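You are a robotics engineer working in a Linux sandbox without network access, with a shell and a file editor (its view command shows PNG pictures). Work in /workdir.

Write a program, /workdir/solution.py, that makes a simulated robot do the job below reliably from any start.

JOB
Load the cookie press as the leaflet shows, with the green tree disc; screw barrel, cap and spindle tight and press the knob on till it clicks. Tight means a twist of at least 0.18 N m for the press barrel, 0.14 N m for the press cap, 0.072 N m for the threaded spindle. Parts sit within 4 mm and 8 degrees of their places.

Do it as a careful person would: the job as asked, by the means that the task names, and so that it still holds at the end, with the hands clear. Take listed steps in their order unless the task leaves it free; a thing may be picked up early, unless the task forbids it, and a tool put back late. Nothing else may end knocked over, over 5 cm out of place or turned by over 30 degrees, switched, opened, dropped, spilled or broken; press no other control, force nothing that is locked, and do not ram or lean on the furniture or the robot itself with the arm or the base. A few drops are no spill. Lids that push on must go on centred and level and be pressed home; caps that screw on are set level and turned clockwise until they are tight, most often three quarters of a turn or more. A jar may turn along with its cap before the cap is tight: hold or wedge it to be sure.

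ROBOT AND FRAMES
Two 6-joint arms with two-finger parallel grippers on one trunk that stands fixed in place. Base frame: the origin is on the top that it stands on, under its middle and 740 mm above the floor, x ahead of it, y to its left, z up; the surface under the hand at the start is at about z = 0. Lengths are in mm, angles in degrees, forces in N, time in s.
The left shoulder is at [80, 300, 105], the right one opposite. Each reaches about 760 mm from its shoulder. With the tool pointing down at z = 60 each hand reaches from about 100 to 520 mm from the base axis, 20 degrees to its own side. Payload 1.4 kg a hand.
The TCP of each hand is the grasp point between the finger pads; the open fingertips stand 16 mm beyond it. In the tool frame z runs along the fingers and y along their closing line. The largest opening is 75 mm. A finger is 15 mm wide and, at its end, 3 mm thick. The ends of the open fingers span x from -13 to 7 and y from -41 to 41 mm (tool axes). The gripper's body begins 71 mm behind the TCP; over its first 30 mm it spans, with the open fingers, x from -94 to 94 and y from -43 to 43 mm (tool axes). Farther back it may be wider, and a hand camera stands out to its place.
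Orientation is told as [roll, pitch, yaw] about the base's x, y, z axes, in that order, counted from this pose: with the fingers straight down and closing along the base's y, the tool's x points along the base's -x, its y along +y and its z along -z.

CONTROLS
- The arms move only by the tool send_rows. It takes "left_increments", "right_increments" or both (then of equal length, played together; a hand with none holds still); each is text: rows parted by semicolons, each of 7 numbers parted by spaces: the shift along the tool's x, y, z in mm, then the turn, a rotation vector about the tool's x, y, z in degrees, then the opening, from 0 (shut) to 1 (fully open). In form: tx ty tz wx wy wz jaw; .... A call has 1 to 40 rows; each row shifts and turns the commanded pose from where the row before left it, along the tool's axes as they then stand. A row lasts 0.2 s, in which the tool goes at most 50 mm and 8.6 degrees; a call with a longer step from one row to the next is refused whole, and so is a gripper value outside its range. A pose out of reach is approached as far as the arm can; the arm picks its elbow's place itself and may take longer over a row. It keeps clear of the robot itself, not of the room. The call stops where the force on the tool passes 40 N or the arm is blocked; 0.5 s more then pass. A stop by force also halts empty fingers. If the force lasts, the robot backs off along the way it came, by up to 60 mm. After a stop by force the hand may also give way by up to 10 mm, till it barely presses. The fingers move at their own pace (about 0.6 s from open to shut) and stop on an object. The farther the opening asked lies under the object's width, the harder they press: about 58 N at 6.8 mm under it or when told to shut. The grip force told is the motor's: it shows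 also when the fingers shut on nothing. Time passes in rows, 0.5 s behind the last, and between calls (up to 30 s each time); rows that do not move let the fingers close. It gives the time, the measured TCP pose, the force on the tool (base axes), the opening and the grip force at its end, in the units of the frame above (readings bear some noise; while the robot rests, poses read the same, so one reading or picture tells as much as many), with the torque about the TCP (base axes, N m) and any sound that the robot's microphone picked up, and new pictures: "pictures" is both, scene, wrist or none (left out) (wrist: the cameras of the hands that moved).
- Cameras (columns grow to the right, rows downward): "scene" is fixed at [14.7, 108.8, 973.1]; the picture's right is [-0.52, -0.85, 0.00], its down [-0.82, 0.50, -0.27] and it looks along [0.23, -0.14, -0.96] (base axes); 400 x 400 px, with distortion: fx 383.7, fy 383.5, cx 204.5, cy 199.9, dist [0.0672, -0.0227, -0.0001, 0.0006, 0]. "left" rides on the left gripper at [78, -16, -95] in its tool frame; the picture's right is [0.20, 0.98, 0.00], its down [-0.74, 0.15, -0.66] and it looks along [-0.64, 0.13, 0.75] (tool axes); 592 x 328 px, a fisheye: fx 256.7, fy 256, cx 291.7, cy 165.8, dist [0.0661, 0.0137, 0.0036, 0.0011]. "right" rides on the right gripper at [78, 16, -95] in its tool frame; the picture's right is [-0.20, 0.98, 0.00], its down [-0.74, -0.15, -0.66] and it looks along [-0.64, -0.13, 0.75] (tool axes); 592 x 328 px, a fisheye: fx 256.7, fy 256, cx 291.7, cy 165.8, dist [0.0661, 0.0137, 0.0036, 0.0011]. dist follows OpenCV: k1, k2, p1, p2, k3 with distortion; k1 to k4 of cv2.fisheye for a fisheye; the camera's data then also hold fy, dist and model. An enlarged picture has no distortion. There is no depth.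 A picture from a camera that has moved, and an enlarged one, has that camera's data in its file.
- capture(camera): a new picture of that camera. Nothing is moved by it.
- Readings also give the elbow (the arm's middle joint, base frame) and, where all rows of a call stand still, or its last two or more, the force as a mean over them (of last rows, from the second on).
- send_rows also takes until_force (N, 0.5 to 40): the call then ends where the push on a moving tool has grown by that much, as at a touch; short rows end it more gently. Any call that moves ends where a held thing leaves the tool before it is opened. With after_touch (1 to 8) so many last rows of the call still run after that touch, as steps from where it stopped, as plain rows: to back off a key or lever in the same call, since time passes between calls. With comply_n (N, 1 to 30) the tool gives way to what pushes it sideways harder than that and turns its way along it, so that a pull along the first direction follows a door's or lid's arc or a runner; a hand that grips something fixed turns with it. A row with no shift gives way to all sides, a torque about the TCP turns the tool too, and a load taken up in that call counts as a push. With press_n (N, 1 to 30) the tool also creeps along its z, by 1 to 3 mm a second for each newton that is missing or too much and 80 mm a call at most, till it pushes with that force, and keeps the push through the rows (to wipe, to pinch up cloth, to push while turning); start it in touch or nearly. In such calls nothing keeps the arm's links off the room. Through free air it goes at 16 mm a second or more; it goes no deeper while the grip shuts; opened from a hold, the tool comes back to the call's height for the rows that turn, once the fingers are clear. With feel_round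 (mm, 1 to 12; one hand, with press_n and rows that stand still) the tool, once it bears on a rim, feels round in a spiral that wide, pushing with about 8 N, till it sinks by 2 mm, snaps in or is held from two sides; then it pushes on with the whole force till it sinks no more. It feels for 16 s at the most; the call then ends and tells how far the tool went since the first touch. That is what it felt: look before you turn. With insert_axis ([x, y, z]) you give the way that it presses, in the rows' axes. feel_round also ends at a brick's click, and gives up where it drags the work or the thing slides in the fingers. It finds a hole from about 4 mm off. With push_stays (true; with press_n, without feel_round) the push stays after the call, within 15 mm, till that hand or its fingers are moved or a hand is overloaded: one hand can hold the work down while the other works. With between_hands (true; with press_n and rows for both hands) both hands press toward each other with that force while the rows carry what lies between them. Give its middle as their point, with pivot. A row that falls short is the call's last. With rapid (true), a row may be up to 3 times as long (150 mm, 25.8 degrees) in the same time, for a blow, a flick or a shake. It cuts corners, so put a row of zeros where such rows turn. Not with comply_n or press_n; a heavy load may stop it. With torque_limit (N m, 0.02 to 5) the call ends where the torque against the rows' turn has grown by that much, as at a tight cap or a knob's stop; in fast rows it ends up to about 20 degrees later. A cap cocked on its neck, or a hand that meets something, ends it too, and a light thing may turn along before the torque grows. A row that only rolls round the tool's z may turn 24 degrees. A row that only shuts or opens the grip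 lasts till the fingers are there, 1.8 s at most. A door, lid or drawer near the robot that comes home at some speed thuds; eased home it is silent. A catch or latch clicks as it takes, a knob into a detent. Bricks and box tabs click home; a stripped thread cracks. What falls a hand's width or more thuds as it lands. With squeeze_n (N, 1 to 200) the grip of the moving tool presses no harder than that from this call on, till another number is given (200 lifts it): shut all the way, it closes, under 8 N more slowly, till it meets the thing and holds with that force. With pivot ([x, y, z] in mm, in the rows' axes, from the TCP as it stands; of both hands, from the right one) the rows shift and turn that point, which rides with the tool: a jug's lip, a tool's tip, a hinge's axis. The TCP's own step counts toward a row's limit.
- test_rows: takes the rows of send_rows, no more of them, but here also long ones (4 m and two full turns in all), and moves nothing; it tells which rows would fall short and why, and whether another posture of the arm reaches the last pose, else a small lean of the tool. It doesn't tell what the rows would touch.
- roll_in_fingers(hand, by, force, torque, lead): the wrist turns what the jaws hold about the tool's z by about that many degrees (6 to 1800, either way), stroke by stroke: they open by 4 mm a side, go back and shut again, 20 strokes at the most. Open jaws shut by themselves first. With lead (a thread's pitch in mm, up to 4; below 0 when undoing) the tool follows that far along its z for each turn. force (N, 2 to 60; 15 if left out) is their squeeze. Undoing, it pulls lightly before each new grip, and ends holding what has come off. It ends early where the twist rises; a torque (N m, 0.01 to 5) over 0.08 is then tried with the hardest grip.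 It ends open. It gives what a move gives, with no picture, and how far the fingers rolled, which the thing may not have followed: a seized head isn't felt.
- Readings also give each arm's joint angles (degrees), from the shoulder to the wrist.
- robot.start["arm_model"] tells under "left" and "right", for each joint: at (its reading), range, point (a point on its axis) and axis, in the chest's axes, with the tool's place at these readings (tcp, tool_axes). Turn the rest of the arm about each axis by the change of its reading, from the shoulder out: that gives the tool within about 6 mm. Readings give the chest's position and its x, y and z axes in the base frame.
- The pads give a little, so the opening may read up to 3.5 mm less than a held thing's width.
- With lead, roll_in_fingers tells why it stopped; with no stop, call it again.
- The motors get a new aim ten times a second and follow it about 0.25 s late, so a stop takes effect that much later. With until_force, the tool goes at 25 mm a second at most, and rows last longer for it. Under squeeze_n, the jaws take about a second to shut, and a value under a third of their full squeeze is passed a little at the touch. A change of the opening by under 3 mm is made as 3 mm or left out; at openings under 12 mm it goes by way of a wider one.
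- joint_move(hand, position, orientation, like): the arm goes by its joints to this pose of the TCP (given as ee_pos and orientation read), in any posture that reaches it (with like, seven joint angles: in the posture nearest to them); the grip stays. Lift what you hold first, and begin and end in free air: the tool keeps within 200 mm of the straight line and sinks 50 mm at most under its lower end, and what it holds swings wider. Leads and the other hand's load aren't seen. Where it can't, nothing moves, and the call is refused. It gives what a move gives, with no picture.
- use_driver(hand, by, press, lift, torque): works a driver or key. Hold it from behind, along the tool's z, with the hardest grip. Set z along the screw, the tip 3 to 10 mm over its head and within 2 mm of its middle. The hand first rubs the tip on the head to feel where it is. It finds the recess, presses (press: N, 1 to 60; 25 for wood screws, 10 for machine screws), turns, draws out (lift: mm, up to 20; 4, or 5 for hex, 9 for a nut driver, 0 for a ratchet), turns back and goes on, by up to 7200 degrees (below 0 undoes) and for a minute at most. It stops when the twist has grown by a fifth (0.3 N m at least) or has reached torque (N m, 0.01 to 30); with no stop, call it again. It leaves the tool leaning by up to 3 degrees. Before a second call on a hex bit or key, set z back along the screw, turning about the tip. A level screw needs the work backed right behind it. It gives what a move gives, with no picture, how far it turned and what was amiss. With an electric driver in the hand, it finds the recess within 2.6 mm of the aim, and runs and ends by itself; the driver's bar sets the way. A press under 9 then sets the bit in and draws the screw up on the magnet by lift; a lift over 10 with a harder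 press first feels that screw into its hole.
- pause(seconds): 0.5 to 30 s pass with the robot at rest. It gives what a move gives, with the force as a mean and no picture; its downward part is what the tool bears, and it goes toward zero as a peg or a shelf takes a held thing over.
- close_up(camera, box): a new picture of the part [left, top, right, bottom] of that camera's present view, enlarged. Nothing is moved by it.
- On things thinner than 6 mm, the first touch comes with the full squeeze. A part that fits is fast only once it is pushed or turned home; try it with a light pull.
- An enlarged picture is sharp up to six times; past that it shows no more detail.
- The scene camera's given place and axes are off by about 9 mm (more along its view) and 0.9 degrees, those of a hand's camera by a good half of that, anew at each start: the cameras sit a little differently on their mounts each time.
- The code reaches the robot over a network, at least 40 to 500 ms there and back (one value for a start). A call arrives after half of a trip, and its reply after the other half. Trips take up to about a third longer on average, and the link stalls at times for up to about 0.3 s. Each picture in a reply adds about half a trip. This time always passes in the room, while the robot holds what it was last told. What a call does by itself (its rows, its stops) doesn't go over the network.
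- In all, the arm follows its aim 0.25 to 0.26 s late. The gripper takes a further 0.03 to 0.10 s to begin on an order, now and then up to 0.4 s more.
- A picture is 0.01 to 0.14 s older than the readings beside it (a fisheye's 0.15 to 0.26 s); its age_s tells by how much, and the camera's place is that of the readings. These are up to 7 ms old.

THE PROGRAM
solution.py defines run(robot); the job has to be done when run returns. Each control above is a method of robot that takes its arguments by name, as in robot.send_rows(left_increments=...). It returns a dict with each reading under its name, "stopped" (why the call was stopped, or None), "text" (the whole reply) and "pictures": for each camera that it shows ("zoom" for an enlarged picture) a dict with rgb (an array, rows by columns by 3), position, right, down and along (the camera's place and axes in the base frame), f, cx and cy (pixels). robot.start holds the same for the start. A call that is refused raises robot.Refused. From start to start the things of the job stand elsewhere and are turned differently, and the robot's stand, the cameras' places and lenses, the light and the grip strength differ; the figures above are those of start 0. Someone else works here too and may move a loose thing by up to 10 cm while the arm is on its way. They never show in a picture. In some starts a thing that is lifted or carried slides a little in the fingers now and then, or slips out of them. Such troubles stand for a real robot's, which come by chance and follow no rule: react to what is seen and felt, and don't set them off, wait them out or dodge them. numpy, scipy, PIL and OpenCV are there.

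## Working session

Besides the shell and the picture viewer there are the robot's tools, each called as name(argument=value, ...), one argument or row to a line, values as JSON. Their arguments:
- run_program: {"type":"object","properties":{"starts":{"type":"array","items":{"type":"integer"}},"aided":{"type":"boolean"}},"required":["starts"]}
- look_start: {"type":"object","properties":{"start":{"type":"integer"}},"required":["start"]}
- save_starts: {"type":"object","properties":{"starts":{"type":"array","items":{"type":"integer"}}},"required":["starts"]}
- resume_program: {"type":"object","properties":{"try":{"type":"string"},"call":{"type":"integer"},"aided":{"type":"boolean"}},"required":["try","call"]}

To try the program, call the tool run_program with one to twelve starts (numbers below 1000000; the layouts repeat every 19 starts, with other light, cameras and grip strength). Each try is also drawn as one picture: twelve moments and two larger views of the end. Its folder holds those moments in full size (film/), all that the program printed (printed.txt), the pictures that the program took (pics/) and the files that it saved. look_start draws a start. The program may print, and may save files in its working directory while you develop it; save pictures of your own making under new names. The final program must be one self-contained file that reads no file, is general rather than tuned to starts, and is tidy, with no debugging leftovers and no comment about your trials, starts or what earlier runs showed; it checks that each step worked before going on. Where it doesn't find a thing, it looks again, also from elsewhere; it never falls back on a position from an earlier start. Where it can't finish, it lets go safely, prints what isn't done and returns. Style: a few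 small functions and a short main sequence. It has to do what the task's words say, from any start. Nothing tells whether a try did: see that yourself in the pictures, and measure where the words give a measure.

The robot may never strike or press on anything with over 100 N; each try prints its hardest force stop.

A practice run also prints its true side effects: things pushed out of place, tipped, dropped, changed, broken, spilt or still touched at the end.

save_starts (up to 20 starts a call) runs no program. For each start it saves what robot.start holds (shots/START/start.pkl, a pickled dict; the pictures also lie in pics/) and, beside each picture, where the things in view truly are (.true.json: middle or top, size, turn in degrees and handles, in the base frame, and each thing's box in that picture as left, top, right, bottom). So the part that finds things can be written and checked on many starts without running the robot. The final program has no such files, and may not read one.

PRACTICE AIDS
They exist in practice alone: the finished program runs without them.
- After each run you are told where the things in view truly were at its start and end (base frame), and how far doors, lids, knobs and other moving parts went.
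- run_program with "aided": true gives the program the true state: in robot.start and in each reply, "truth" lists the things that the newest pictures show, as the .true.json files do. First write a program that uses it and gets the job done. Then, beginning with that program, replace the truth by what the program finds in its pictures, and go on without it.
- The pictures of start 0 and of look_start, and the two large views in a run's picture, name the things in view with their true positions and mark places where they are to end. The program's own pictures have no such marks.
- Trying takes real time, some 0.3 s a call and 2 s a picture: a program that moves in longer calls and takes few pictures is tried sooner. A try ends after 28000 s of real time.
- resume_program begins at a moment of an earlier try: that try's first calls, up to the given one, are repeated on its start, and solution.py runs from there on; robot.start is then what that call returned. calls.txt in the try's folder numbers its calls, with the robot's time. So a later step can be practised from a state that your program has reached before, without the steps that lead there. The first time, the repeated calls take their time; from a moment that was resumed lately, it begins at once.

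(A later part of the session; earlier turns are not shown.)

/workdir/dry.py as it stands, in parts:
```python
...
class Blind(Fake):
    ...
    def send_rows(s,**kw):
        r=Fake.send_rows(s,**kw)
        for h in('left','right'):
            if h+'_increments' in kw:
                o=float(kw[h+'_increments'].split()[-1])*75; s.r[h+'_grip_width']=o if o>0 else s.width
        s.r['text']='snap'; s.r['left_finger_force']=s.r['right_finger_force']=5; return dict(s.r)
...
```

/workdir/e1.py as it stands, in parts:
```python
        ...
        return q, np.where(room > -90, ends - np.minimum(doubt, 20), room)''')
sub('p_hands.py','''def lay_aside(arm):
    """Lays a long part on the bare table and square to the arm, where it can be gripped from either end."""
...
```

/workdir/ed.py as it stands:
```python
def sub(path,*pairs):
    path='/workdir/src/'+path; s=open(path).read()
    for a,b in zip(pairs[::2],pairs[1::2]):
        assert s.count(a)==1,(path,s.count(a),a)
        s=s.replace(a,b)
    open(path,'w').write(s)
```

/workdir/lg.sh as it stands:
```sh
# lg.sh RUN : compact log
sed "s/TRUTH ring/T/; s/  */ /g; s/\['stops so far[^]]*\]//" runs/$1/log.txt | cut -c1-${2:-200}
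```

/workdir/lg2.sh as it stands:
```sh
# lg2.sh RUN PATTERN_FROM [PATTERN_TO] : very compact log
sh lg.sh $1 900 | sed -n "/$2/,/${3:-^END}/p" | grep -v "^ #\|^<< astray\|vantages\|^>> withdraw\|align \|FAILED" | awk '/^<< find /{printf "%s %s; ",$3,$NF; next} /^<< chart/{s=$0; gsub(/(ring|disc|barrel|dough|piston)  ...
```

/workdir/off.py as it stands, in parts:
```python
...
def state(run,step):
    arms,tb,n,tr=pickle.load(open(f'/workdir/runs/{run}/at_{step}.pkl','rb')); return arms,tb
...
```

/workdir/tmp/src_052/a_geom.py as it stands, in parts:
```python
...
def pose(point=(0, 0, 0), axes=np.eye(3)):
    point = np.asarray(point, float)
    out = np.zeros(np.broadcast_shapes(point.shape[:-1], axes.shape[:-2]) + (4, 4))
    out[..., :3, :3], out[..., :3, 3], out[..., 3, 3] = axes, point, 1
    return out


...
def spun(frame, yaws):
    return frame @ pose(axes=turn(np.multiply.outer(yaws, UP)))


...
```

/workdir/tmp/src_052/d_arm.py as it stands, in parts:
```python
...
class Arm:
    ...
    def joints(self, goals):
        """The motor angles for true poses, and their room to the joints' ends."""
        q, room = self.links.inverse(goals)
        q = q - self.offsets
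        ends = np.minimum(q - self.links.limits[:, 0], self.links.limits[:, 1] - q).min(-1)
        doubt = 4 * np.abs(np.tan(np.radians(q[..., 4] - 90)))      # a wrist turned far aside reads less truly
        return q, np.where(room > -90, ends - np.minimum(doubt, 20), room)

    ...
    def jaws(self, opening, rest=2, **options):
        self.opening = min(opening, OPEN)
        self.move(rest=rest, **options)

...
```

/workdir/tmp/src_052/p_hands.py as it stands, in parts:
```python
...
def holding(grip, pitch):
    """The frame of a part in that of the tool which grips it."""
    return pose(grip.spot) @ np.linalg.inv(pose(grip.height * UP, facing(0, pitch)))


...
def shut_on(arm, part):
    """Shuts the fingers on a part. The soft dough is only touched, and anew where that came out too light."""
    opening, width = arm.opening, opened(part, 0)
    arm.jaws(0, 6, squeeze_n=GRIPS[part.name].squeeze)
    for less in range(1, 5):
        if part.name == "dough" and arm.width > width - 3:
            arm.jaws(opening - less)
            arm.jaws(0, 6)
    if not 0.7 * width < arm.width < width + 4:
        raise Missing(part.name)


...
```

resume_program(
  try="052_start86",
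  call=203,
  aided=true,
)

```text
start 86: the program ran to its end; ended at 617 s after 16 calls; force stops 0; side effects: press dough is still touched; picture: runs/055_start86/film.png
truly, at the start (base frame, mm): press nose ring middle [236.0, -84.0, 11.0], turned -110.0 degrees; tree disc middle [233.0, 106.0, 23.0], turned -87.0 degrees; chilled dough log middle [330.0, 156.0, 47.0], turned -87.0 degrees; piston middle [262.0, -239.0, 19.0], turned -51.0 degrees; press barrel middle [350.0, 79.0, 32.0], turned -127.0 degrees; press cap middle [348.0, -233.0, 21.0], turned 38.0 degrees; threaded spindle middle [341.0, -299.0, 62.0], turned -86.0 degrees; press knob middle [197.0, -299.0, 18.0], turned 110.0 degrees; parts board middle [288.0, -253.0, 18.0], turned -86.0 degrees; leaflet middle [536.0, -138.0, 133.0], turned -94.0 degrees; star disc middle [230.0, 168.0, 23.0], turned -87.0 degrees; disc board middle [288.0, 109.0, 11.0], turned -87.0 degrees; cross disc middle [236.0, 44.0, 23.0], turned -87.0 degrees
truly, at the end (base frame, mm): press nose ring middle [240.0, -87.0, 11.0], turned -137.0 degrees; chilled dough log middle [331.0, 156.0, 129.0], turned -86.0 degrees; piston middle [262.0, -239.0, 19.0], turned -51.0 degrees; press barrel middle [240.0, -87.0, 65.0], turned -145.0 degrees; press cap middle [348.0, -233.0, 21.0], turned 38.0 degrees; threaded spindle middle [341.0, -299.0, 62.0], turned -86.0 degrees; press knob middle [197.0, -299.0, 18.0], turned 110.0 degrees; star disc middle [230.0, 168.0, 23.0], turned -87.0 degrees; disc board middle [288.0, 109.0, 11.0], turned -87.0 degrees; cross disc middle [236.0, 44.0, 23.0], turned -87.0 degrees; parts board middle [288.0, -253.0, 18.0], turned -86.0 degrees; leaflet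 middle [536.0, -138.0, 133.0], turned -94.0 degrees
33.8 2.6
597.4 [328.3, 157.8, 83.4] 33.8 2.6 None [{'centre': [332.0, 156.0, 50.0], 'tilt': 0}]
598.7 [327.5, 158.5, 88.6] 33.8 2.6 None [{'centre': [331.0, 156.0, 55.0], 'tilt': 0}]
600.1 [327.2, 158.6, 92.9] 33.8 2.7 None [{'centre': [331.0, 156.0, 60.0], 'tilt': 0}]
601.4 [327.2, 158.6, 98.5] 33.8 2.9 None [{'centre': [331.0, 156.0, 65.0], 'tilt': 0}]
602.7 [327.6, 158.2, 103.4] 33.8 3.2 None [{'centre': [331.0, 156.0, 70.0], 'tilt': 0}]
604.0 [328.2, 158.1, 108.7] 33.8 3.0 None [{'centre': [331.0, 156.0, 76.0], 'tilt': 0}]
605.4 [327.8, 158.4, 113.7] 33.8 3.0 None [{'centre': [331.0, 156.0, 81.0], 'tilt': 0}]
606.7 [328.1, 158.1, 119.3] 33.8 2.7 None [{'centre': [331.0, 156.0, 86.0], 'tilt': 0}]
608.0 [328.0, 158.2, 124.9] 33.8 2.2 None [{'centre': [331.0, 156.0, 92.0], 'tilt': 0}]
609.3 [327.7, 158.3, 129.3] 33.8 2.8 None [{'centre': [331.0, 156.0, 96.0], 'tilt': 0}]
610.6 [328.1, 158.2, 134.5] 33.8 2.7 None [{'centre': [331.0, 156.0, 102.0], 'tilt': 0}]
612.0 [327.9, 158.0, 140.0] 33.8 3.0 None [{'centre': [331.0, 156.0, 107.0], 'tilt': 0}]
613.2 [328.2, 159.0, 144.9] 33.8 2.7 None [{'centre': [331.0, 156.0, 112.0], 'tilt': 0}]
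614.5 [328.6, 158.5, 151.7] 33.8 2.9 None [{'centre': [332.0, 156.0, 119.0], 'tilt': 1}]
615.8 [328.1, 159.0, 156.3] 33.8 2.5 None [{'centre': [331.0, 156.0, 124.0], 'tilt': 1}]
617.2 [328.5, 158.9, 161.2] 33.8 2.9 None [{'centre': [331.0, 156.0, 129.0], 'tilt': 1}]
```

```bash
cd /workdir; cat > solution.py <<'E'
import numpy as np
from scipy.spatial.transform import Rotation
def run(robot):
    s=robot.start
    R=Rotation.from_euler('xyz',s['left_orientation'],degrees=True).as_matrix()@np.diag([-1.,1,-1])
    up=R.T@[0,0,1.]
    def rows(zs,w,**k): return robot.send_rows(left_increments=';'.join('%.3f %.3f %.3f 0 0 0 %.4f'%(*up*z,w/75) for z in zs),**k)
    f=open('log.txt','w')
    for k in range(36):
        rows([0]*3,54.6-k%5)
        a=rows([0]*7,0,squeeze_n=1)
        b=rows([8,8,0,0],0,pictures='wrist')
        t=[x for x in b['truth'] if 'dough' in str(x.get('name'))]
        c=rows([-4]*4+[0],0)
        print(k,a['left_grip_width'],a['left_finger_force'],'|',b['left_grip_width'],b['left_finger_force'],'z %.0f'%(b['left_ee_pos'][2]-a['left_ee_pos'][2]),t[0]['centre'],t[0]['tilt'],(b['stopped'] or '')[:40],'|',c['left_grip_width'],c['left_finger_force'],c['left_ee_pos'],file=f)
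        if t[0]['tilt']>20 or b['stopped'] or c['stopped']: 
            if t[0]['tilt']>20: break
            rows([0]*3,54); r=rows([0],54); rows([(s['left_ee_pos'][2]-r['left_ee_pos'][2])/3]*3,54)
    rows([0]*3,60)
E
```

```text
(no output)
```

resume_program(
  try="052_start86",
  call=203,
  aided=true,
)

```text
start 86: the program ran to its end; ended at 920 s after 151 calls; force stops 0; side effects: none; picture: runs/056_start86/film.png
truly, at the start (base frame, mm): press nose ring middle [236.0, -84.0, 11.0], turned -110.0 degrees; tree disc middle [233.0, 106.0, 23.0], turned -87.0 degrees; chilled dough log middle [330.0, 156.0, 47.0], turned -87.0 degrees; piston middle [262.0, -239.0, 19.0], turned -51.0 degrees; press barrel middle [350.0, 79.0, 32.0], turned -127.0 degrees; press cap middle [348.0, -233.0, 21.0], turned 38.0 degrees; threaded spindle middle [341.0, -299.0, 62.0], turned -86.0 degrees; press knob middle [197.0, -299.0, 18.0], turned 110.0 degrees; parts board middle [288.0, -253.0, 18.0], turned -86.0 degrees; leaflet middle [536.0, -138.0, 133.0], turned -94.0 degrees; star disc middle [230.0, 168.0, 23.0], turned -87.0 degrees; disc board middle [288.0, 109.0, 11.0], turned -87.0 degrees; cross disc middle [236.0, 44.0, 23.0], turned -87.0 degrees
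truly, at the end (base frame, mm): press nose ring middle [240.0, -87.0, 11.0], turned -137.0 degrees; chilled dough log middle [300.0, 142.0, 47.0], turned -84.0 degrees; piston middle [262.0, -239.0, 19.0], turned -51.0 degrees; press barrel middle [240.0, -87.0, 65.0], turned -145.0 degrees; press cap middle [348.0, -233.0, 21.0], turned 38.0 degrees; threaded spindle middle [341.0, -299.0, 62.0], turned -86.0 degrees; press knob middle [197.0, -299.0, 18.0], turned 110.0 degrees; disc board middle [288.0, 108.0, 11.0], turned -87.0 degrees; star disc middle [230.0, 167.0, 23.0], turned -87.0 degrees; cross disc middle [236.0, 44.0, 23.0], turned -87.0 degrees; parts board middle [288.0, -253.0, 18.0], turned -86.0 degrees; leaflet middle [536.0, -138.0, 133.0], turned -94.0 degrees
```

```bash
cd /workdir; cat runs/056_start86/log.txt
```

```text
0 35.9 0.9 | 35.9 0.9 z 14 [331.0, 156.0, 61.0] 0  | 35.9 1.3 [325.2, 159.7, 80.8]
1 33.8 2.2 | 33.6 3.0 z 14 [329.0, 156.0, 61.0] 0  | 33.6 2.3 [324.4, 159.9, 81.4]
2 37.0 1.2 | 32.5 3.6 z 14 [329.0, 155.0, 56.0] 0  | 32.8 4.1 [324.4, 160.1, 83.3]
3 35.7 1.2 | 35.9 1.8 z 11 [328.0, 155.0, 58.0] 0  | 36.1 2.0 [324.6, 160.2, 82.6]
4 33.6 2.6 | 33.6 2.7 z 12 [327.0, 155.0, 59.0] 0  | 33.6 3.1 [324.7, 160.3, 82.6]
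5 32.3 4.3 | 32.3 3.9 z 12 [326.0, 155.0, 59.0] 1  | 32.3 3.6 [324.2, 159.7, 82.5]
6 33.8 2.3 | 33.8 2.0 z 13 [326.0, 154.0, 60.0] 0  | 33.8 2.5 [324.8, 159.5, 82.6]
7 32.3 3.8 | 32.3 3.9 z 13 [325.0, 155.0, 60.0] 0  | 32.3 3.8 [324.3, 158.9, 83.1]
8 35.7 0.9 | 35.7 2.1 z 14 [325.0, 154.0, 61.0] 0  | 35.7 1.6 [323.7, 159.6, 82.6]
9 34.0 2.6 | 34.0 2.4 z 14 [325.0, 154.0, 60.0] 0  | 34.0 2.4 [324.4, 159.1, 83.2]
10 36.1 1.5 | 36.3 2.2 z 15 [324.0, 154.0, 61.0] 0  | 36.3 1.5 [323.2, 159.8, 83.5]
11 33.4 3.1 | 33.4 3.2 z 13 [324.0, 153.0, 60.0] 0  | 33.4 3.2 [323.4, 159.6, 83.7]
12 36.5 0.6 | 36.8 2.1 z 13 [324.0, 153.0, 60.0] 0  | 36.8 1.6 [323.5, 159.4, 84.3]
13 35.7 1.4 | 35.7 1.5 z 12 [323.0, 154.0, 58.0] 0  | 35.9 1.9 [322.8, 159.8, 84.4]
14 35.3 1.7 | 35.1 1.6 z 12 [323.0, 153.0, 58.0] 0  | 35.3 2.3 [323.3, 159.9, 84.3]
15 35.5 1.3 | 35.5 1.2 z 13 [323.0, 153.0, 60.0] 0  | 35.5 1.0 [323.0, 159.4, 84.4]
16 33.6 2.7 | 33.6 2.6 z 12 [322.0, 153.0, 60.0] 0  | 33.6 3.3 [323.0, 159.7, 84.2]
17 32.1 4.7 | 31.9 4.5 z 13 [321.0, 152.0, 60.0] 1  | 31.9 4.0 [324.2, 159.6, 84.6]
18 36.1 1.1 | 36.1 0.9 z 13 [321.0, 153.0, 58.0] 1  | 36.3 1.3 [324.0, 159.4, 85.3]
19 33.2 3.4 | 33.2 2.8 z 14 [321.0, 152.0, 61.0] 0  | 33.2 3.7 [324.0, 158.7, 84.6]
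20 35.5 1.1 | 35.5 1.1 z 13 [319.0, 152.0, 60.0] 0  | 35.5 1.2 [323.2, 158.3, 84.7]
21 33.8 1.7 | 33.8 2.2 z 15 [320.0, 151.0, 62.0] 0  | 33.8 2.5 [323.7, 158.3, 85.1]
22 32.3 3.9 | 34.0 1.5 z 14 [322.0, 153.0, 55.0] 6  | 34.0 2.7 [325.2, 158.8, 85.7]
23 36.1 0.5 | 36.1 0.8 z 13 [320.0, 153.0, 57.0] 3  | 36.1 1.6 [324.1, 159.5, 86.2]
24 35.5 1.7 | 35.5 1.4 z 12 [318.0, 152.0, 59.0] 2  | 35.5 1.5 [323.8, 158.8, 86.8]
25 35.7 0.9 | 35.7 1.2 z 12 [319.0, 152.0, 59.0] 2  | 35.7 1.6 [323.2, 158.7, 86.0]
26 33.6 2.6 | 33.6 2.5 z 13 [317.0, 151.0, 60.0] 0  | 33.6 2.5 [323.3, 159.0, 85.8]
27 32.5 3.6 | 32.5 3.2 z 14 [317.0, 151.0, 61.0] 0  | 32.3 3.2 [322.9, 158.8, 85.7]
28 35.7 0.4 | 35.7 1.2 z 14 [317.0, 152.0, 60.0] 4  | 35.7 0.9 [323.5, 158.5, 86.2]
29 34.0 2.2 | 34.0 2.2 z 14 [316.0, 151.0, 61.0] 0  | 34.0 1.8 [323.3, 158.5, 86.1]
30 35.5 1.1 | 35.5 1.2 z 14 [316.0, 152.0, 60.0] 2  | 35.5 0.8 [322.7, 158.5, 86.3]
31 33.8 2.6 | 33.8 2.1 z 14 [316.0, 151.0, 61.0] 0  | 33.8 2.7 [323.0, 158.4, 86.7]
32 32.1 4.0 | 32.1 4.1 z 14 [315.0, 151.0, 61.0] 1  | 32.1 4.5 [322.9, 158.4, 87.2]
33 36.1 0.6 | 24.1 0.1 z 14 [314.0, 149.0, 47.0] 0 stopped in row 3 (left hand): the held t | 0.4 0.1 [330.5, 157.0, 87.3]
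34 28.1 3.8 | 7.1 0.0 z 15 [308.0, 145.0, 47.0] 0 stopped in row 4 (left hand): the held t | 0.0 0.0 [331.9, 156.5, 81.8]
35 0.0 20.5 | 0.0 21.3 z 15 [300.0, 143.0, 47.0] 0  | 0.0 21.0 [327.0, 156.9, 80.7]
```

```bash
cd /workdir; python - <<'E'
from ed import sub
sub('p_hands.py','''    for less in range(1, 5):
        if part.name == "dough" and arm.width > width - 3:
            arm.jaws(opening - less)''','''    for again in range(1, 10):
        if part.name == "dough" and arm.width > width - 4.3:
            arm.jaws(opening - again % 5)''')
E
sh build.sh; cd runs; for s in 78 90 92; do echo "== $s"; ls 052_start$s/pics | grep png | sed 's/.png//; s/_zoom//; s/_left/L/; s/_right/R/' | tr '\n' ' '; echo; done
```

```text
== 78
000L 000R 000_scene 003L 006L 008L 011L 013L 016L 018L 021L 028R 031R 033R 036R 038R 041R 043R 046R 051 062 066 067 073 074 081 082 088 091 092 096 103 107 108 114 115 121 122 128 129 131 132 138 141 156 170 184 197 203 214 220 221 227 228 230 231 233 234 242 245 253 256 257 263 264 269 270 272 273 276 277 284 286 292 295 296 302 303 308 309 311 312 319 321 334 348 361 374 377 386 389 390 395 396 402 403 405 406 420 422 433 444 456 467 479 492 503 514 527 538 549 561 572 583 595 604 607 613L 615L 617L 619L 621L 623L 626L 630L 633R 635R 637R 639R 641R 643R 645R 647R 650 658 661 662 667 668 673 674 680 681 686 687 692 693 698 699 701 702 704 705 717 
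== 90
000L 000R 000_scene 003L 006L 008L 011L 013L 016L 018L 021L 026R 029R 031R 034R 036R 039R 041R 044R 049 056 061 062 069 070 076 077 084 085 091 093 099L 101L 104L 106L 108L 110L 113L 115L 120R 122R 124R 127R 129R 131R 135R 137R 142 143 145 152 157 158 164 165 167 168 174 176 191 207 220 234 245 252 260 264 265 270 271 277 278 283 284 290 291 293 294 296 297 304 306 314 320 321 326 327 333 334 339 340 342 343 346 347 352 354 360 364 365 370 371 373 374 379 381 395 408 423 435 442 448 451 452 458 459 464 465 470 471 477 478 480 481 491 493 504 517 529 541 554 566 580 591 602 614 625 637 649 663 672 675 677 679 684 687 688 694 695 700 701 706 707 712 713 719 720 722 723 725 726 736 
== 92
000L 000R 000_scene 003L 006L 008L 011L 013L 016L 018L 021L 026R 031R 035R 037R 040R 042R 045R 051R 058 070 076 077 083 084 091 092 098 099 105 106 113 117 118 120 131 135 136 142 143 148 149 155 156 162 163 169 170 175 176 179 180 187 189 202 216 231 244 259 271 275 285 291 292 297 298 304 305 310 311 313 314 316 317 323 328 338 343 344 350 351 356 357 363 364 369 370 372 373 375 376 382 385 393 400 401 406 407 412 413 416 417 422 424 438 453 466 482 492 495 504 508 509 514 515 520 521 527 528 530 531 543 545 558 569 582 596 607 618 630 642 655 667 678 689 700 711 725 737 741 747L 749L 752L 755L 757L 759L 761L 763L 766R 768R 770R 772R 774R 778R 782 792 795 796 801 802 807 808 813 814 820 821 823 824 826 827 841 
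```

```bash
cd /workdir; cp -r src tmp/src_056; sed -n 60,150p src/a_geom.py; cat dry.py; cat fake.py | head -80
```

```text
    out = np.zeros(np.broadcast_shapes(point.shape[:-1], axes.shape[:-2]) + (4, 4))
    out[..., :3, :3], out[..., :3, 3], out[..., 3, 3] = axes, point, 1
    return out


def carry(frame, points):
    """Points given in a frame, told in the frame that it stands in."""
    return points @ np.swapaxes(frame[..., :3, :3], -1, -2) + (
        frame[:3, 3] if frame.ndim == 2 else frame[..., None, :3, 3])


def swing(point, vector):
    """The motion that turns by a rotation vector about a point."""
    axes = turn(vector)
    return pose(point - axes @ point, axes)


def lifted(frame, by):
    return pose(np.multiply.outer(by, UP)) @ frame


def backed(tool, by):
    return tool @ pose(-by * UP)


def spun(frame, yaws):
    return frame @ pose(axes=turn(np.multiply.outer(yaws, UP)))


def across(axis):
    """Two directions square to an axis and to each other."""
    u = unit(np.cross(Y if abs(axis[1]) < 0.9 else UP, axis))
    return u, np.cross(axis, u)


def grid(*ranges):
    """All combinations of values, as one array for each range."""
    return np.reshape(np.meshgrid(*ranges), (len(ranges), -1))


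def facing(yaw, pitch=0.0, lean=0.0):
    """Tool axes: the fingers point down, then out by pitch and aside by lean, toward yaw."""
    outer = np.multiply.outer
    return turn(outer(yaw, UP)) @ turn(outer(lean, X)) @ turn(outer(pitch, -Y)) @ HANGING


class Linkage:
    """An arm's kinematics, for many postures at once."""
    JOINTS = [0, 1, 3, 4, 5, 6]

    def __init__(self, model, chest):
        self.home, self.limits, points, axes = (
            np.array(model[key])[self.JOINTS] for key in ("at", "range", "point", "axis"))
        self.points, self.axes = points + chest, unit(axes)
        self.tool = pose(np.add(model["tcp"], chest), turn(turn_of(np.array(model["tool_axes"]).T)))

    def forward(self, q):
        """The tool's pose, and a point on each joint's axis with its direction."""
        frame, points, axes = np.eye(4), [], []
        for j in range(6):
            frame = frame @ swing(self.points[j], (q[..., j, None] - self.home[j]) * self.axes[j])
            axes.append(frame[..., :3, :3] @ self.axes[j])
            points.append(frame[..., :3, :3] @ self.points[j] + frame[..., :3, 3])
        return frame @ self.tool, np.stack(points, -2), np.stack(axes, -2)

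    def inverse(self, goal):
        """Joint angles for tool poses, and how many degrees they keep from the joints' ends."""
        q = np.zeros(goal.shape[:-2] + (6,)) + self.home
        wrist = goal[..., :3, :] @ np.linalg.solve(self.tool, np.append(self.points[5], 1))
        out = wrist - self.points[0]
        heading = np.degrees(np.arctan2(out[..., 1], out[..., 0]))
        q[..., 0] = heading * self.axes[0, 2]
        side = turn(heading[..., None] * UP) @ Y
        roll = np.arctan2(np.sum(goal[..., :3, 0] * side, -1), np.sum(goal[..., :3, 1] * side, -1))
        q[..., 5] = -np.degrees(roll) * self.axes[5, 2]
        for _ in range(25):
            tool, points, axes = self.forward(q)
            twist = turn_of(goal[..., :3, :3] @ np.swapaxes(tool[..., :3, :3], -1, -2))
            miss = np.concatenate([goal[..., :3, 3] - tool[..., :3, 3], 3 * twist], -1)
            if norm(miss).max() < 0.01:
                break
            lever = np.radians(np.cross(axes, tool[..., None, :3, 3] - points))
            slope = np.concatenate([lever, 3 * axes], -1)
            step = np.linalg.solve(slope @ np.swapaxes(slope, -1, -2) + 0.02 * np.eye(6),
                                   slope @ miss[..., None])[..., 0]
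            q = q + step * 20 / np.maximum(20, norm(step))[..., None]
        room = np.minimum(q - self.limits[:, 0], self.limits[:, 1] - q).min(-1)
        return q, np.where(norm(miss) < 0.5, room, -90.0)


"""python dry.py N.. : blind dry run of core.run on detected tables"""
from off import *
import importlib, harness, dev
src=open('/workdir/fake.py').read(); exec(src[src.index('class Fake'):src.index('import off\n_resume')])
class Blind(Fake):
    width=40
    def send_rows(s,**kw):
        r=Fake.send_rows(s,**kw)
        for h in('left','right'):
            if h+'_increments' in kw:
                o=float(kw[h+'_increments'].split()[-1])*75; s.r[h+'_grip_width']=o if o>0 else s.width
        s.r['text']='snap'; s.r['left_finger_force']=s.r['right_finger_force']=5; return dict(s.r)
    def capture(s,camera):
        p=s.close_up(camera,[0,0,10,10])['pictures']['zoom']; return dict(pictures={camera:dict(s.start['pictures'][camera],**{k:p[k] for k in('position','right','down','along')})})
n=int(sys.argv[1]); d=f'/workdir/tmp/fake{sys.argv[2]}_start{n}'; os.makedirs(d,exist_ok=True); os.chdir(d)
f=Blind(n); cal,_=calibrated(n); det=pickle.load(open(f'/workdir/tmp/table{n}.pkl','rb'))[0]
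if n==18: ref=Table(); ref_table(n,ref); det.parts['piston']=ref.parts['piston']
def calibrate(arms,views):
    for a,c in zip(arms,cal): a.offsets,a.mount=c.offsets,c.mount; a.note(a.reading)
    log('views',len(views))
def find(table,part,views,votes,e): part.frame=det.parts[part.name].frame; return 1
core.calibrate=calibrate; core.find_leaflet=lambda v:det.leaflet; core.find=find; core.colour_votes=lambda *a:None; core.sight=lambda *a,**k:True; core.rim_edge=lambda p,v,r,h:float((r==21)==bool(int(sys.argv[2]))); core.colour_shows=lambda *a:True
now=[None]; asm=core.assemble
def assemble(arms,tb,p): now[:]=[p,tb]; f.width=p.girth(GRIPS[p.name].height)-(4 if p.name=="dough" else 1); asm(arms,tb,p)
core.assemble=assemble; core.last_twists=lambda p:np.zeros(2); core.is_tight=lambda p:len(p.twists)>2 and now[0].at(0)[2]-now[1].press[0].at(0)[2]-PLACES[now[0].name].seat<0.3
t=time.time(); robot=Spy(f); harness.install(robot,False); core.run(robot); dev.F.flush()
L=open('log.txt').read().split('\n')
print(n,robot.n,'calls',round(f.r['clock']),'s cpu',round(time.time()-t),*[l for l in L if l.startswith('views')],*[l.split()[2][0]+l.split()[4]+'/'+l.split()[6]+'A'*(l.split()[-1]=='True') for l in L if l.startswith('<< stance')],'|',*[l.split()[2][0]+l.split()[4]+':'+l.split()[6] for l in L if l.startswith('<< best_turner')],'|',*[l.split()[2][0]+'/'.join(l.split()[4::2]) for l in L if l.startswith('<< watcher')])
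"""python fake.py START : dry run of solution.py on an ideal blind robot"""
import sys,os,runpy; sys.path.insert(0,'/workdir')
from off import *
class Fake:
    class Refused(Exception): pass
    def __init__(s,n):
        s.cmd={}; s.vs,s.start=pickle.load(open(f'/workdir/cal/{n}.pkl','rb')); s.start['truth']=json.load(open(f'/workdir/shots/{n%19}/pics/000_scene.true.json'))['things']; s.r=dict(s.start); s.r['stopped']=None; s.r['text']=''
    def send_rows(s,**kw):
        for h in ('left','right'):
            if h+'_increments' not in kw: continue
            if h not in s.cmd:
                T=pose(s.r[h+'_ee_pos'],Rotation.from_euler('xyz',s.r[h+'_orientation'],degrees=True).as_matrix()@HANGING)
                K=Linkage(s.start['arm_model'][h],np.array(s.start['chest position'])); s.cmd[h]=[T,K,K.inverse(T)[0]]
            T,K,q=s.cmd[h]; Ts=[]
            rows=np.array([r.split() for r in kw[h+'_increments'].split(';')],float); assert len(rows)<=40
            for r in rows:
                assert norm(r[:3])<=50 and norm(r[3:6])<=8.6 and 0<=r[6]<=1,r
                T=T@pose(r[:3],turn(r[3:6])); Ts.append(T)
            for c,room in zip(*K.inverse(np.array(Ts))):
                assert room>0,room
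                q=np.clip(q,c-FRICTION,c+FRICTION)
            s.cmd[h]=[T,K,q]; T=K.forward(q)[0]
            s.r[h+'_ee_pos']=np.round(T[:3,3],2).tolist(); s.r[h+'_orientation']=np.round(Rotation.from_matrix(T[:3,:3]@HANGING).as_euler('xyz',degrees=True),2).tolist()
            s.r[h+'_grip_width']=max(75*r[6],20); s.r['clock']+=0.2*len(rows)+0.7
        return dict(s.r)
    def capture(s,camera): return dict(s.r)
    def pause(s,seconds): return dict(s.r)
    def close_up(s,camera,box):
        assert 0<=box[0]<box[2]<=592 and 0<=box[1]<box[3]<=328,box
        def rd(r): return pose(r[camera+'_ee_pos'],Rotation.from_euler('xyz',r[camera+'_orientation'],degrees=True).as_matrix()@HANGING)
        C=rd(s.r)@np.linalg.inv(rd(s.start))@camera_pose(s.start['pictures'][camera])
        return dict(s.r,pictures={'zoom':dict(rgb=np.zeros((592,592,3),np.uint8),f=900,cx=296,cy=296,position=C[:3,3],right=C[:3,0],down=C[:3,1],along=C[:3,2])})
import off
_resume=off.resume
def resume(robot,path):
    r,arms,tb=_resume(robot,path)
    for a in arms: robot.cmd[a.name]=[a.order,a.links,a.q]; robot.r[a.name+'_ee_pos']=a.reading[:3,3].tolist(); robot.r[a.name+'_orientation']=Rotation.from_matrix(a.reading[:3,:3]@HANGING).as_euler('xyz',degrees=True).tolist()
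    return r,arms,tb
off.resume=resume
n=int(sys.argv[1]); d=f'/workdir/tmp/fake_start{n}'; os.makedirs(d,exist_ok=True); os.chdir(d)
t=time.time(); f=Fake(n); runpy.run_path('/workdir/solution.py')['run'](f); print('sim',f.r['clock'],'cpu',time.time()-t)
```

```bash
cd /workdir; sh lg2.sh 051_start89 "assemble.*CAP" | cut -c1-200 | head -24; cat dev.py; cat off.py
```

```text
>> assemble 393 CAP cpu 208
<< stance right score 16.0 pitch 12 aside False
 fit f395_146_cap find_near [0.6, 0.6] at [ 345.7 -106.2 8.5] moved [ 0.9 -0.9 0.8] tilt 0.5 by 1.3 | T [ 354. -104. 21.] t0 y-103
 fit f402_147_cap measure_load [0.64, 0.64] at [ 345.5 -107.9 58.8] moved [-0.4 -0.6 -0.1] tilt 0.7 by 0.0 | T [ 353. -106. 70.] t0 y-103
<< take right w 54.8 | T [ 353. -106. 70.] t0 y-103
** DROP cap [329. -70. 136.]
!! cap: the cap is not where it should be
>> search 408 cap
cross 0.17; star 0.19; knob 0.17; cap 0.14; spindle 0.18; << chart cross disc [235. 36. 11.] t16 star disc [200. 195. 27.] t2 knob [ 177. -226. 19.] t15 cap [331. -81. 25.] t6 spindle [ 330. -251. 61.
<< stance right score 16.0 pitch 12 aside False
!! cap: the cap is not where it should be
>> search 448 cap
cross 0.18; star 0.19; knob 0.21; cap 0.15; spindle 0.17; << chart cross disc [235. 36. 11.] t16 star disc [200. 195. 27.] t2 knob [ 177. -226. 19.] t15 cap [332. -81. 25.] t2 spindle [ 330. -251. 61.
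<< stance right score 16.0 pitch 12 aside False
 fit f491_155_cap find_near [0.39, 0.4] at [333.1 -80. 13.5] moved [1.6 0.5 1.4] tilt 1.4 by 2.1 | T [341. -79. 13.] t180 y-2
** MOVED cap 498 [341.0, -79.0, 13.0] [340.0, -80.0, 63.0] 180
 fit f499_156_cap measure_load [0.42, 0.41] at [334.1 -79.6 60.3] moved [ 1.6 0.7 -3.7] tilt 2.6 by 1.7 | T [340. -80. 63.] t180 y-2
<< take right w 54.8 | T [340. -80. 63.] t180 y-2
>> put_in 499 cap right
<< watcher left dist 275 slant 66 ease 26 side 7
 fit f503_157_ring find_press [0.39, 0.45] at [250.8 -38.6 8. ] moved [-4.9 1. 4. ] tilt 1.3 by 1.3 | T [262. -39. 11.] t0 y-174
 fit f503_158_cap measure_load [0.5, 0.5] at [253.8 -40.1 145.1] moved [-1.7 -1.3 3.1] tilt 0.9 by 1.0 | T [ -2. -2. 144.] t178 y29
 fit f504_161_cap measure_load [0.44, 0.45] at [253.7 -40.1 145.2] moved [-0.1 -0. 0.1] tilt 0.8 by 0.3 | T [ -2. -2. 144.] t178 y29
<< look (True, True) est [ -2. -1.9 141.8] drift [2. 0.8 0.7] | T [ -2. -2. 144.] t178 y29
"""dev harness: logs every call to log.txt and keeps replies in log.pkl"""
import sys; sys.path.insert(0,'/workdir')
import pickle, time, traceback, numpy as np
import core
from core import *
np.set_printoptions(precision=2,suppress=True,linewidth=220)
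F=None
def log(*a):
    global F
    if F is None: F=open('log.txt','w')
    print(*a,file=F,flush=True)
def extra(r): return [l for l in r['text'].split('\n') if not l.startswith(('left_','right_','chest','clock')) and 'allow a turn' not in l and 'times; it has' not in l]
def short(n): return n.replace('press ','').replace('chilled ','').replace('threaded ','').replace('nose ','').replace(' log','').replace('tree ','')
def truth(r): return {short(t['name']):t for t in r.get('truth',[])}
class Spy:
    def __init__(s,robot): s.robot=robot; s.start=robot.start; s.Refused=robot.Refused; s.n=0; s.clock=0; s.truth=truth(robot.start)
    def __getattr__(s,name):
        def call(**kw):
            r=getattr(s.robot,name)(**kw); s.n+=1; s.clock=r.get('clock',s.clock); new=truth(r)
            for k,t in new.items():
                if k in s.truth and t['centre'][2]<70 and s.truth[k]['centre'][2]<70 and norm(np.subtract(t['centre'],s.truth[k]['centre']))>20: log('** MOVED',k,s.n,s.truth[k]['centre'],t['centre'],t['tilt'])
            s.truth.update(new)
            h=[k[:-11] for k in kw if k.endswith('_increments')] or ([kw['hand']] if 'hand' in kw else [])
            o={k:v for k,v in kw.items() if not k.endswith('_increments') and k!='pictures'}
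            if h:
                h=h[0]; n=kw.get(h+'_increments','').count(';')+1
                log(f' #{s.n} {s.clock} {h[0]} n{n}',o or '',r[h+'_ee_pos'],r[h+'_orientation'],'F',r.get(h+'_mean force',r[h+'_force']),r[h+'_moment'],'w',r[h+'_grip_width'],r[h+'_finger_force'],r['stopped'] or '',extra(r) or '')
            return r
        return call
def freeze(v):
    d={k:x for k,x in v.__dict__.items() if k not in ('tones','fingers','hues')}; a=d.pop('arm'); d['name']=a.name; d['offsets']=a.offsets; d['mount']=a.mount; return d
def thaw(d,arm=None):
    v=View.__new__(View); v.__dict__.update(d); v.arm=arm; v.grain=d.get('grain',1.0); return v

def true_part(T,name,yawsign=1):
    t=T[name]; p=Part(name); c=np.array(t['centre'],float); ax=UP
    p.frame=standing(c-ax*p.height/2,ax); return p
def draw(view,parts,scale=1,col=(0,255,255),fing=False,others=()):
    im=cv2.resize(view.rgb[...,::-1].copy(),None,fx=scale,fy=scale,interpolation=cv2.INTER_CUBIC)
    if fing:
        m=cv2.resize(view.fingers.astype(np.uint8),None,fx=scale,fy=scale); cv2.drawContours(im,cv2.findContours(m,cv2.RETR_LIST,cv2.CHAIN_APPROX_NONE)[0],-1,(255,0,255),1)
    for p in parts:
        P,_=p.edges(view.eye,2.0); px=view.project(P); ok=view.clear(px)
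        for b in [*parts,*others]: ok&=~b.hides(P,view.eye)
        for u in (px[ok]+0.5)*scale-0.5: cv2.circle(im,tuple(int(v) for v in u*8),6,col,-1,cv2.LINE_AA,3)
    return im
"""offline helpers"""
from dev import *
import glob, json, types
from mont import mont, scatter
def tru(s): return truth({'truth':json.load(open(f'/workdir/shots/{s%19}/pics/000_scene.true.json'))['things']})
def survey(s):
    f=glob.glob(f'/workdir/runs/00[678]_start{s}/survey.pkl')[0]
    vs,st=pickle.load(open(f,'rb')); rb=types.SimpleNamespace(start=st)
    tb=Table(); arms=[Arm(rb,'left',tb),Arm(rb,'right',tb)]
    return arms,[thaw(d,arms[d['name']=='right']) for d in vs]
def calibrated(s):
    vs,st=pickle.load(open(f'/workdir/cal/{s}.pkl','rb')); rb=types.SimpleNamespace(start=st)
    tb=Table(); arms=[Arm(rb,'left',tb),Arm(rb,'right',tb)]; views=[thaw(d,arms[d['name']=='right']) for d in vs]
    for v in views: v.arm.offsets=v.offsets; v.arm.mount=v.mount
    return arms,views
import os
def ref_table(s,tb):
    P,G=pickle.load(open(f'/workdir/ref/{s}.pkl','rb')); T=tru(s)
    for n in P: tb.parts[n]=Part(n,frame=P[n])
    t=T['leaflet']; R=turn((t['yaw']+90)*UP); foot=np.array(t['centre'])*[1,1,0]-96*R[:,0]
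    Rl=R@turn(25*Y); tb.leaflet=(G@pose(foot+Rl@[40,0,146],Rl),np.array([40,210,150]))
    for k in (-62,62): tb.fixtures.append(pillar('disc2',carry(G,(T['disc']['centre']+k*turn(T['disc']['yaw']*UP)@X)*[1,1,0]),24,24))
    return G
def setup(robot):
    s=int(os.getcwd().split('start')[-1]); robot=Spy(robot)
    vs,st=pickle.load(open(f'/workdir/cal/{s}.pkl','rb')); tb=Table(); now=robot.start; robot.start=st
    arms=[Arm(robot,'left',tb),Arm(robot,'right',tb)]; robot.start=now
    for d in vs: a=arms[d['name']=='right']; a.offsets=d['offsets']; a.mount=d['mount']
    for a in arms: a.read(now); a.order=a.reading; a.goal=a.q
    ref_table(s,tb); watch(robot); return robot,arms,tb

def watch(robot):
    """log every single-view fit with an overlay"""
    plain=core.fit; count=[0]
    def fit(parts,views,*a,**k):
        f0=parts[0].frame.copy(); c0=parts[0].middle; m=plain(parts,views,*a,**k); p=parts[0]
        if len(views)<=2:
            count[0]+=1; name=f'f{robot.n:03d}_{count[0]:02d}_{p.name}'
            cv2.imwrite(name+'.jpg',draw(views[-1],parts,others=k.get('others',a[3] if len(a)>3 else ())),[1,90])
            log('  fit',name,round(m,2),'at',np.round(p.at(0),1),'moved',np.round(p.middle-c0,1),'tilt',round(angle(p.axis,UP),1),'by',round(angle(p.axis,f0[:3,2]),1))
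        return m
    core.fit=fit
def rel(robot,*names):
    T=robot.truth; r=np.array(T['ring']['centre'])
    log('  TRUTH ring',r,T['ring']['yaw'],T['ring']['tilt'],*[f"{n} {np.array(T[n]['centre'])-r*[1,1,0]} yaw {T[n]['yaw']} tilt {T[n]['tilt']}" for n in names])

def mark(robot,arms,tb,name,**extra):
    """checkpoint for resume_program"""
    keep=[(a.robot,a.reply,a.lens) for a in arms]
    for a in arms: a.robot=None; a.reply=None
    pickle.dump((arms,tb,robot.n,robot.truth,extra),open(f'{name}.pkl','wb'))
    for a,k in zip(arms,keep): a.robot,a.reply,a.lens=k
    log('MARK',name,robot.n); print('MARK',name,robot.n)
def resume(robot,path):
    robot=Spy(robot); arms,tb,robot.n,robot.truth,extra=pickle.load(open(f'/workdir/runs/{path}.pkl','rb'))
    for a in arms: a.robot=robot
    watch(robot); return robot,arms,tb
def trace():
    plain=Arm.send
    def send(a,postures,**k):
        r=plain(a,postures,**k); log('      order-q',postures[-1]-a.q,'goal-q',a.goal-a.q,'tcp miss',a.aim[:3,3]-a.tool[:3,3]); return r
    Arm.send=send

def torques():
    plain=Arm.send; f=open('tau.txt','w')
    def send(a,postures,**k):
        r=plain(a,postures,**k); T,P,A=a.links.forward(a.q)
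        tau=np.cross(A,T[:3,3]-P)@a.force/1000+A@a.moment
        print(a.robot.n,*np.round(postures[-1]-a.q,3),*np.round(tau,3),file=f,flush=True); return r
    Arm.send=send

def picture(path):
    p=json.load(open(path+'.json')); p['rgb']=cv2.imread(path+'.png')[...,::-1].copy(); return p
def state(run,step):
    arms,tb,n,tr=pickle.load(open(f'/workdir/runs/{run}/at_{step}.pkl','rb')); return arms,tb
def zooms(run):
    """call number -> picture path"""
    calls=[int(l.split()[0]) for l in open(f'/workdir/runs/{run}/calls.txt') if 'close_up' in l]
    return dict(zip(calls,sorted((f[:-4] for f in glob.glob(f'/workdir/runs/{run}/pics/*_zoom.png')),key=lambda f:int(os.path.basename(f).split('_')[0]))))
```

```bash
cd /workdir; export OMP_NUM_THREADS=1; cat > t_mt.py <<'E'
from off import *
arms,tb=state('051_start89','cap'); print(arms[0].links.limits.T)
rnd=np.random.default_rng(0); N=20000
for name,g,gp,tps in (('cap',Grip(6,(1,0,10),0),168,(12,28,-20)),('cap',Grip(6,(1,0,10),0),192,(12,28,-20)),('cap',Grip(6,(1,0,10),0),152,(12,28)),('cap',Grip(6,(1,0,10),0),208,(12,28)),('spindle',Grip(45,(0,0,10),0),80,(30,)),('spindle',Grip(45,(0,0,10),0),110,(30,)),('spindle',Grip(45,(0,0,10),0),-110,(30,))):
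  for tp in tps:
    giver,taker=arms[1],arms[0]; t=time.time()
    frames=pose(rnd.uniform((200,-200,150),(450,200,400),(N,3)),Rotation.random(N,rnd).as_matrix())
    a=giver.joints(frames@np.linalg.inv(holding(g,gp)))[1]; fr=frames[a>5]; a=a[a>5]
    yaw=rnd.uniform(-180,180,(8,len(fr)))
    b=taker.joints(fr@spun(np.eye(4),yaw)@np.linalg.inv(holding(GRIPS[name],tp)))[1]
    ok=np.minimum(a,b)*(np.abs(np.abs(yaw)-90)<35); k=np.unravel_index(ok.argmax(),ok.shape)
    print(name,gp,tp,len(fr),(ok>5).sum(),(ok>15).sum(),round(ok.max()),np.round(fr[k[1]][:3,3]),np.round(fr[k[1]][:3,2],2),round(yaw[k]),round(time.time()-t,1))
E
python t_mt.py
```

```text
[[-148.  -88.    2.  -88.    2. -118.]
 [ 173.  118.  175.   88.  178.  118.]]
cap 168 12 1868 188 65 33 [215.  21. 400.] [-0.06  0.97  0.22] -116 4.9
cap 168 28 1882 272 107 43 [283. -16. 395.] [0.22 0.92 0.34] -85 4.9
cap 168 -20 1989 281 81 33 [238. -77. 375.] [ 0.1   0.99 -0.07] -123 5.0
cap 192 12 1913 103 19 21 [229. -35. 386.] [-0.07  0.96 -0.27] 76 5.1
cap 192 28 1985 109 29 28 [215.   4. 384.] [0.22 0.95 0.2 ] -99 5.2
cap 192 -20 1953 284 108 42 [233.  26. 383.] [-0.01  0.93 -0.37] 109 5.1
cap 152 12 1954 407 178 40 [298. -22. 390.] [-0.17  0.96  0.23] -86 5.1
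cap 152 28 2007 427 224 41 [292. 129. 323.] [-0.21  0.9   0.39] -68 5.1
cap 208 12 2018 155 37 30 [228.  32. 387.] [-0.39  0.91 -0.17] 116 5.4
cap 208 28 2020 141 29 26 [275. 107. 397.] [-0.47  0.87 -0.16] 124 5.4
spindle 80 30 1811 592 402 60 [ 392. -125.  193.] [-0.02  0.77  0.64] -69 5.2
spindle 110 30 2079 670 420 54 [279. -17. 395.] [-0.25  0.86  0.44] -65 5.8
spindle -110 30 2139 229 52 27 [434. -97. 329.] [-0.66  0.75 -0.  ] 118 5.6
```

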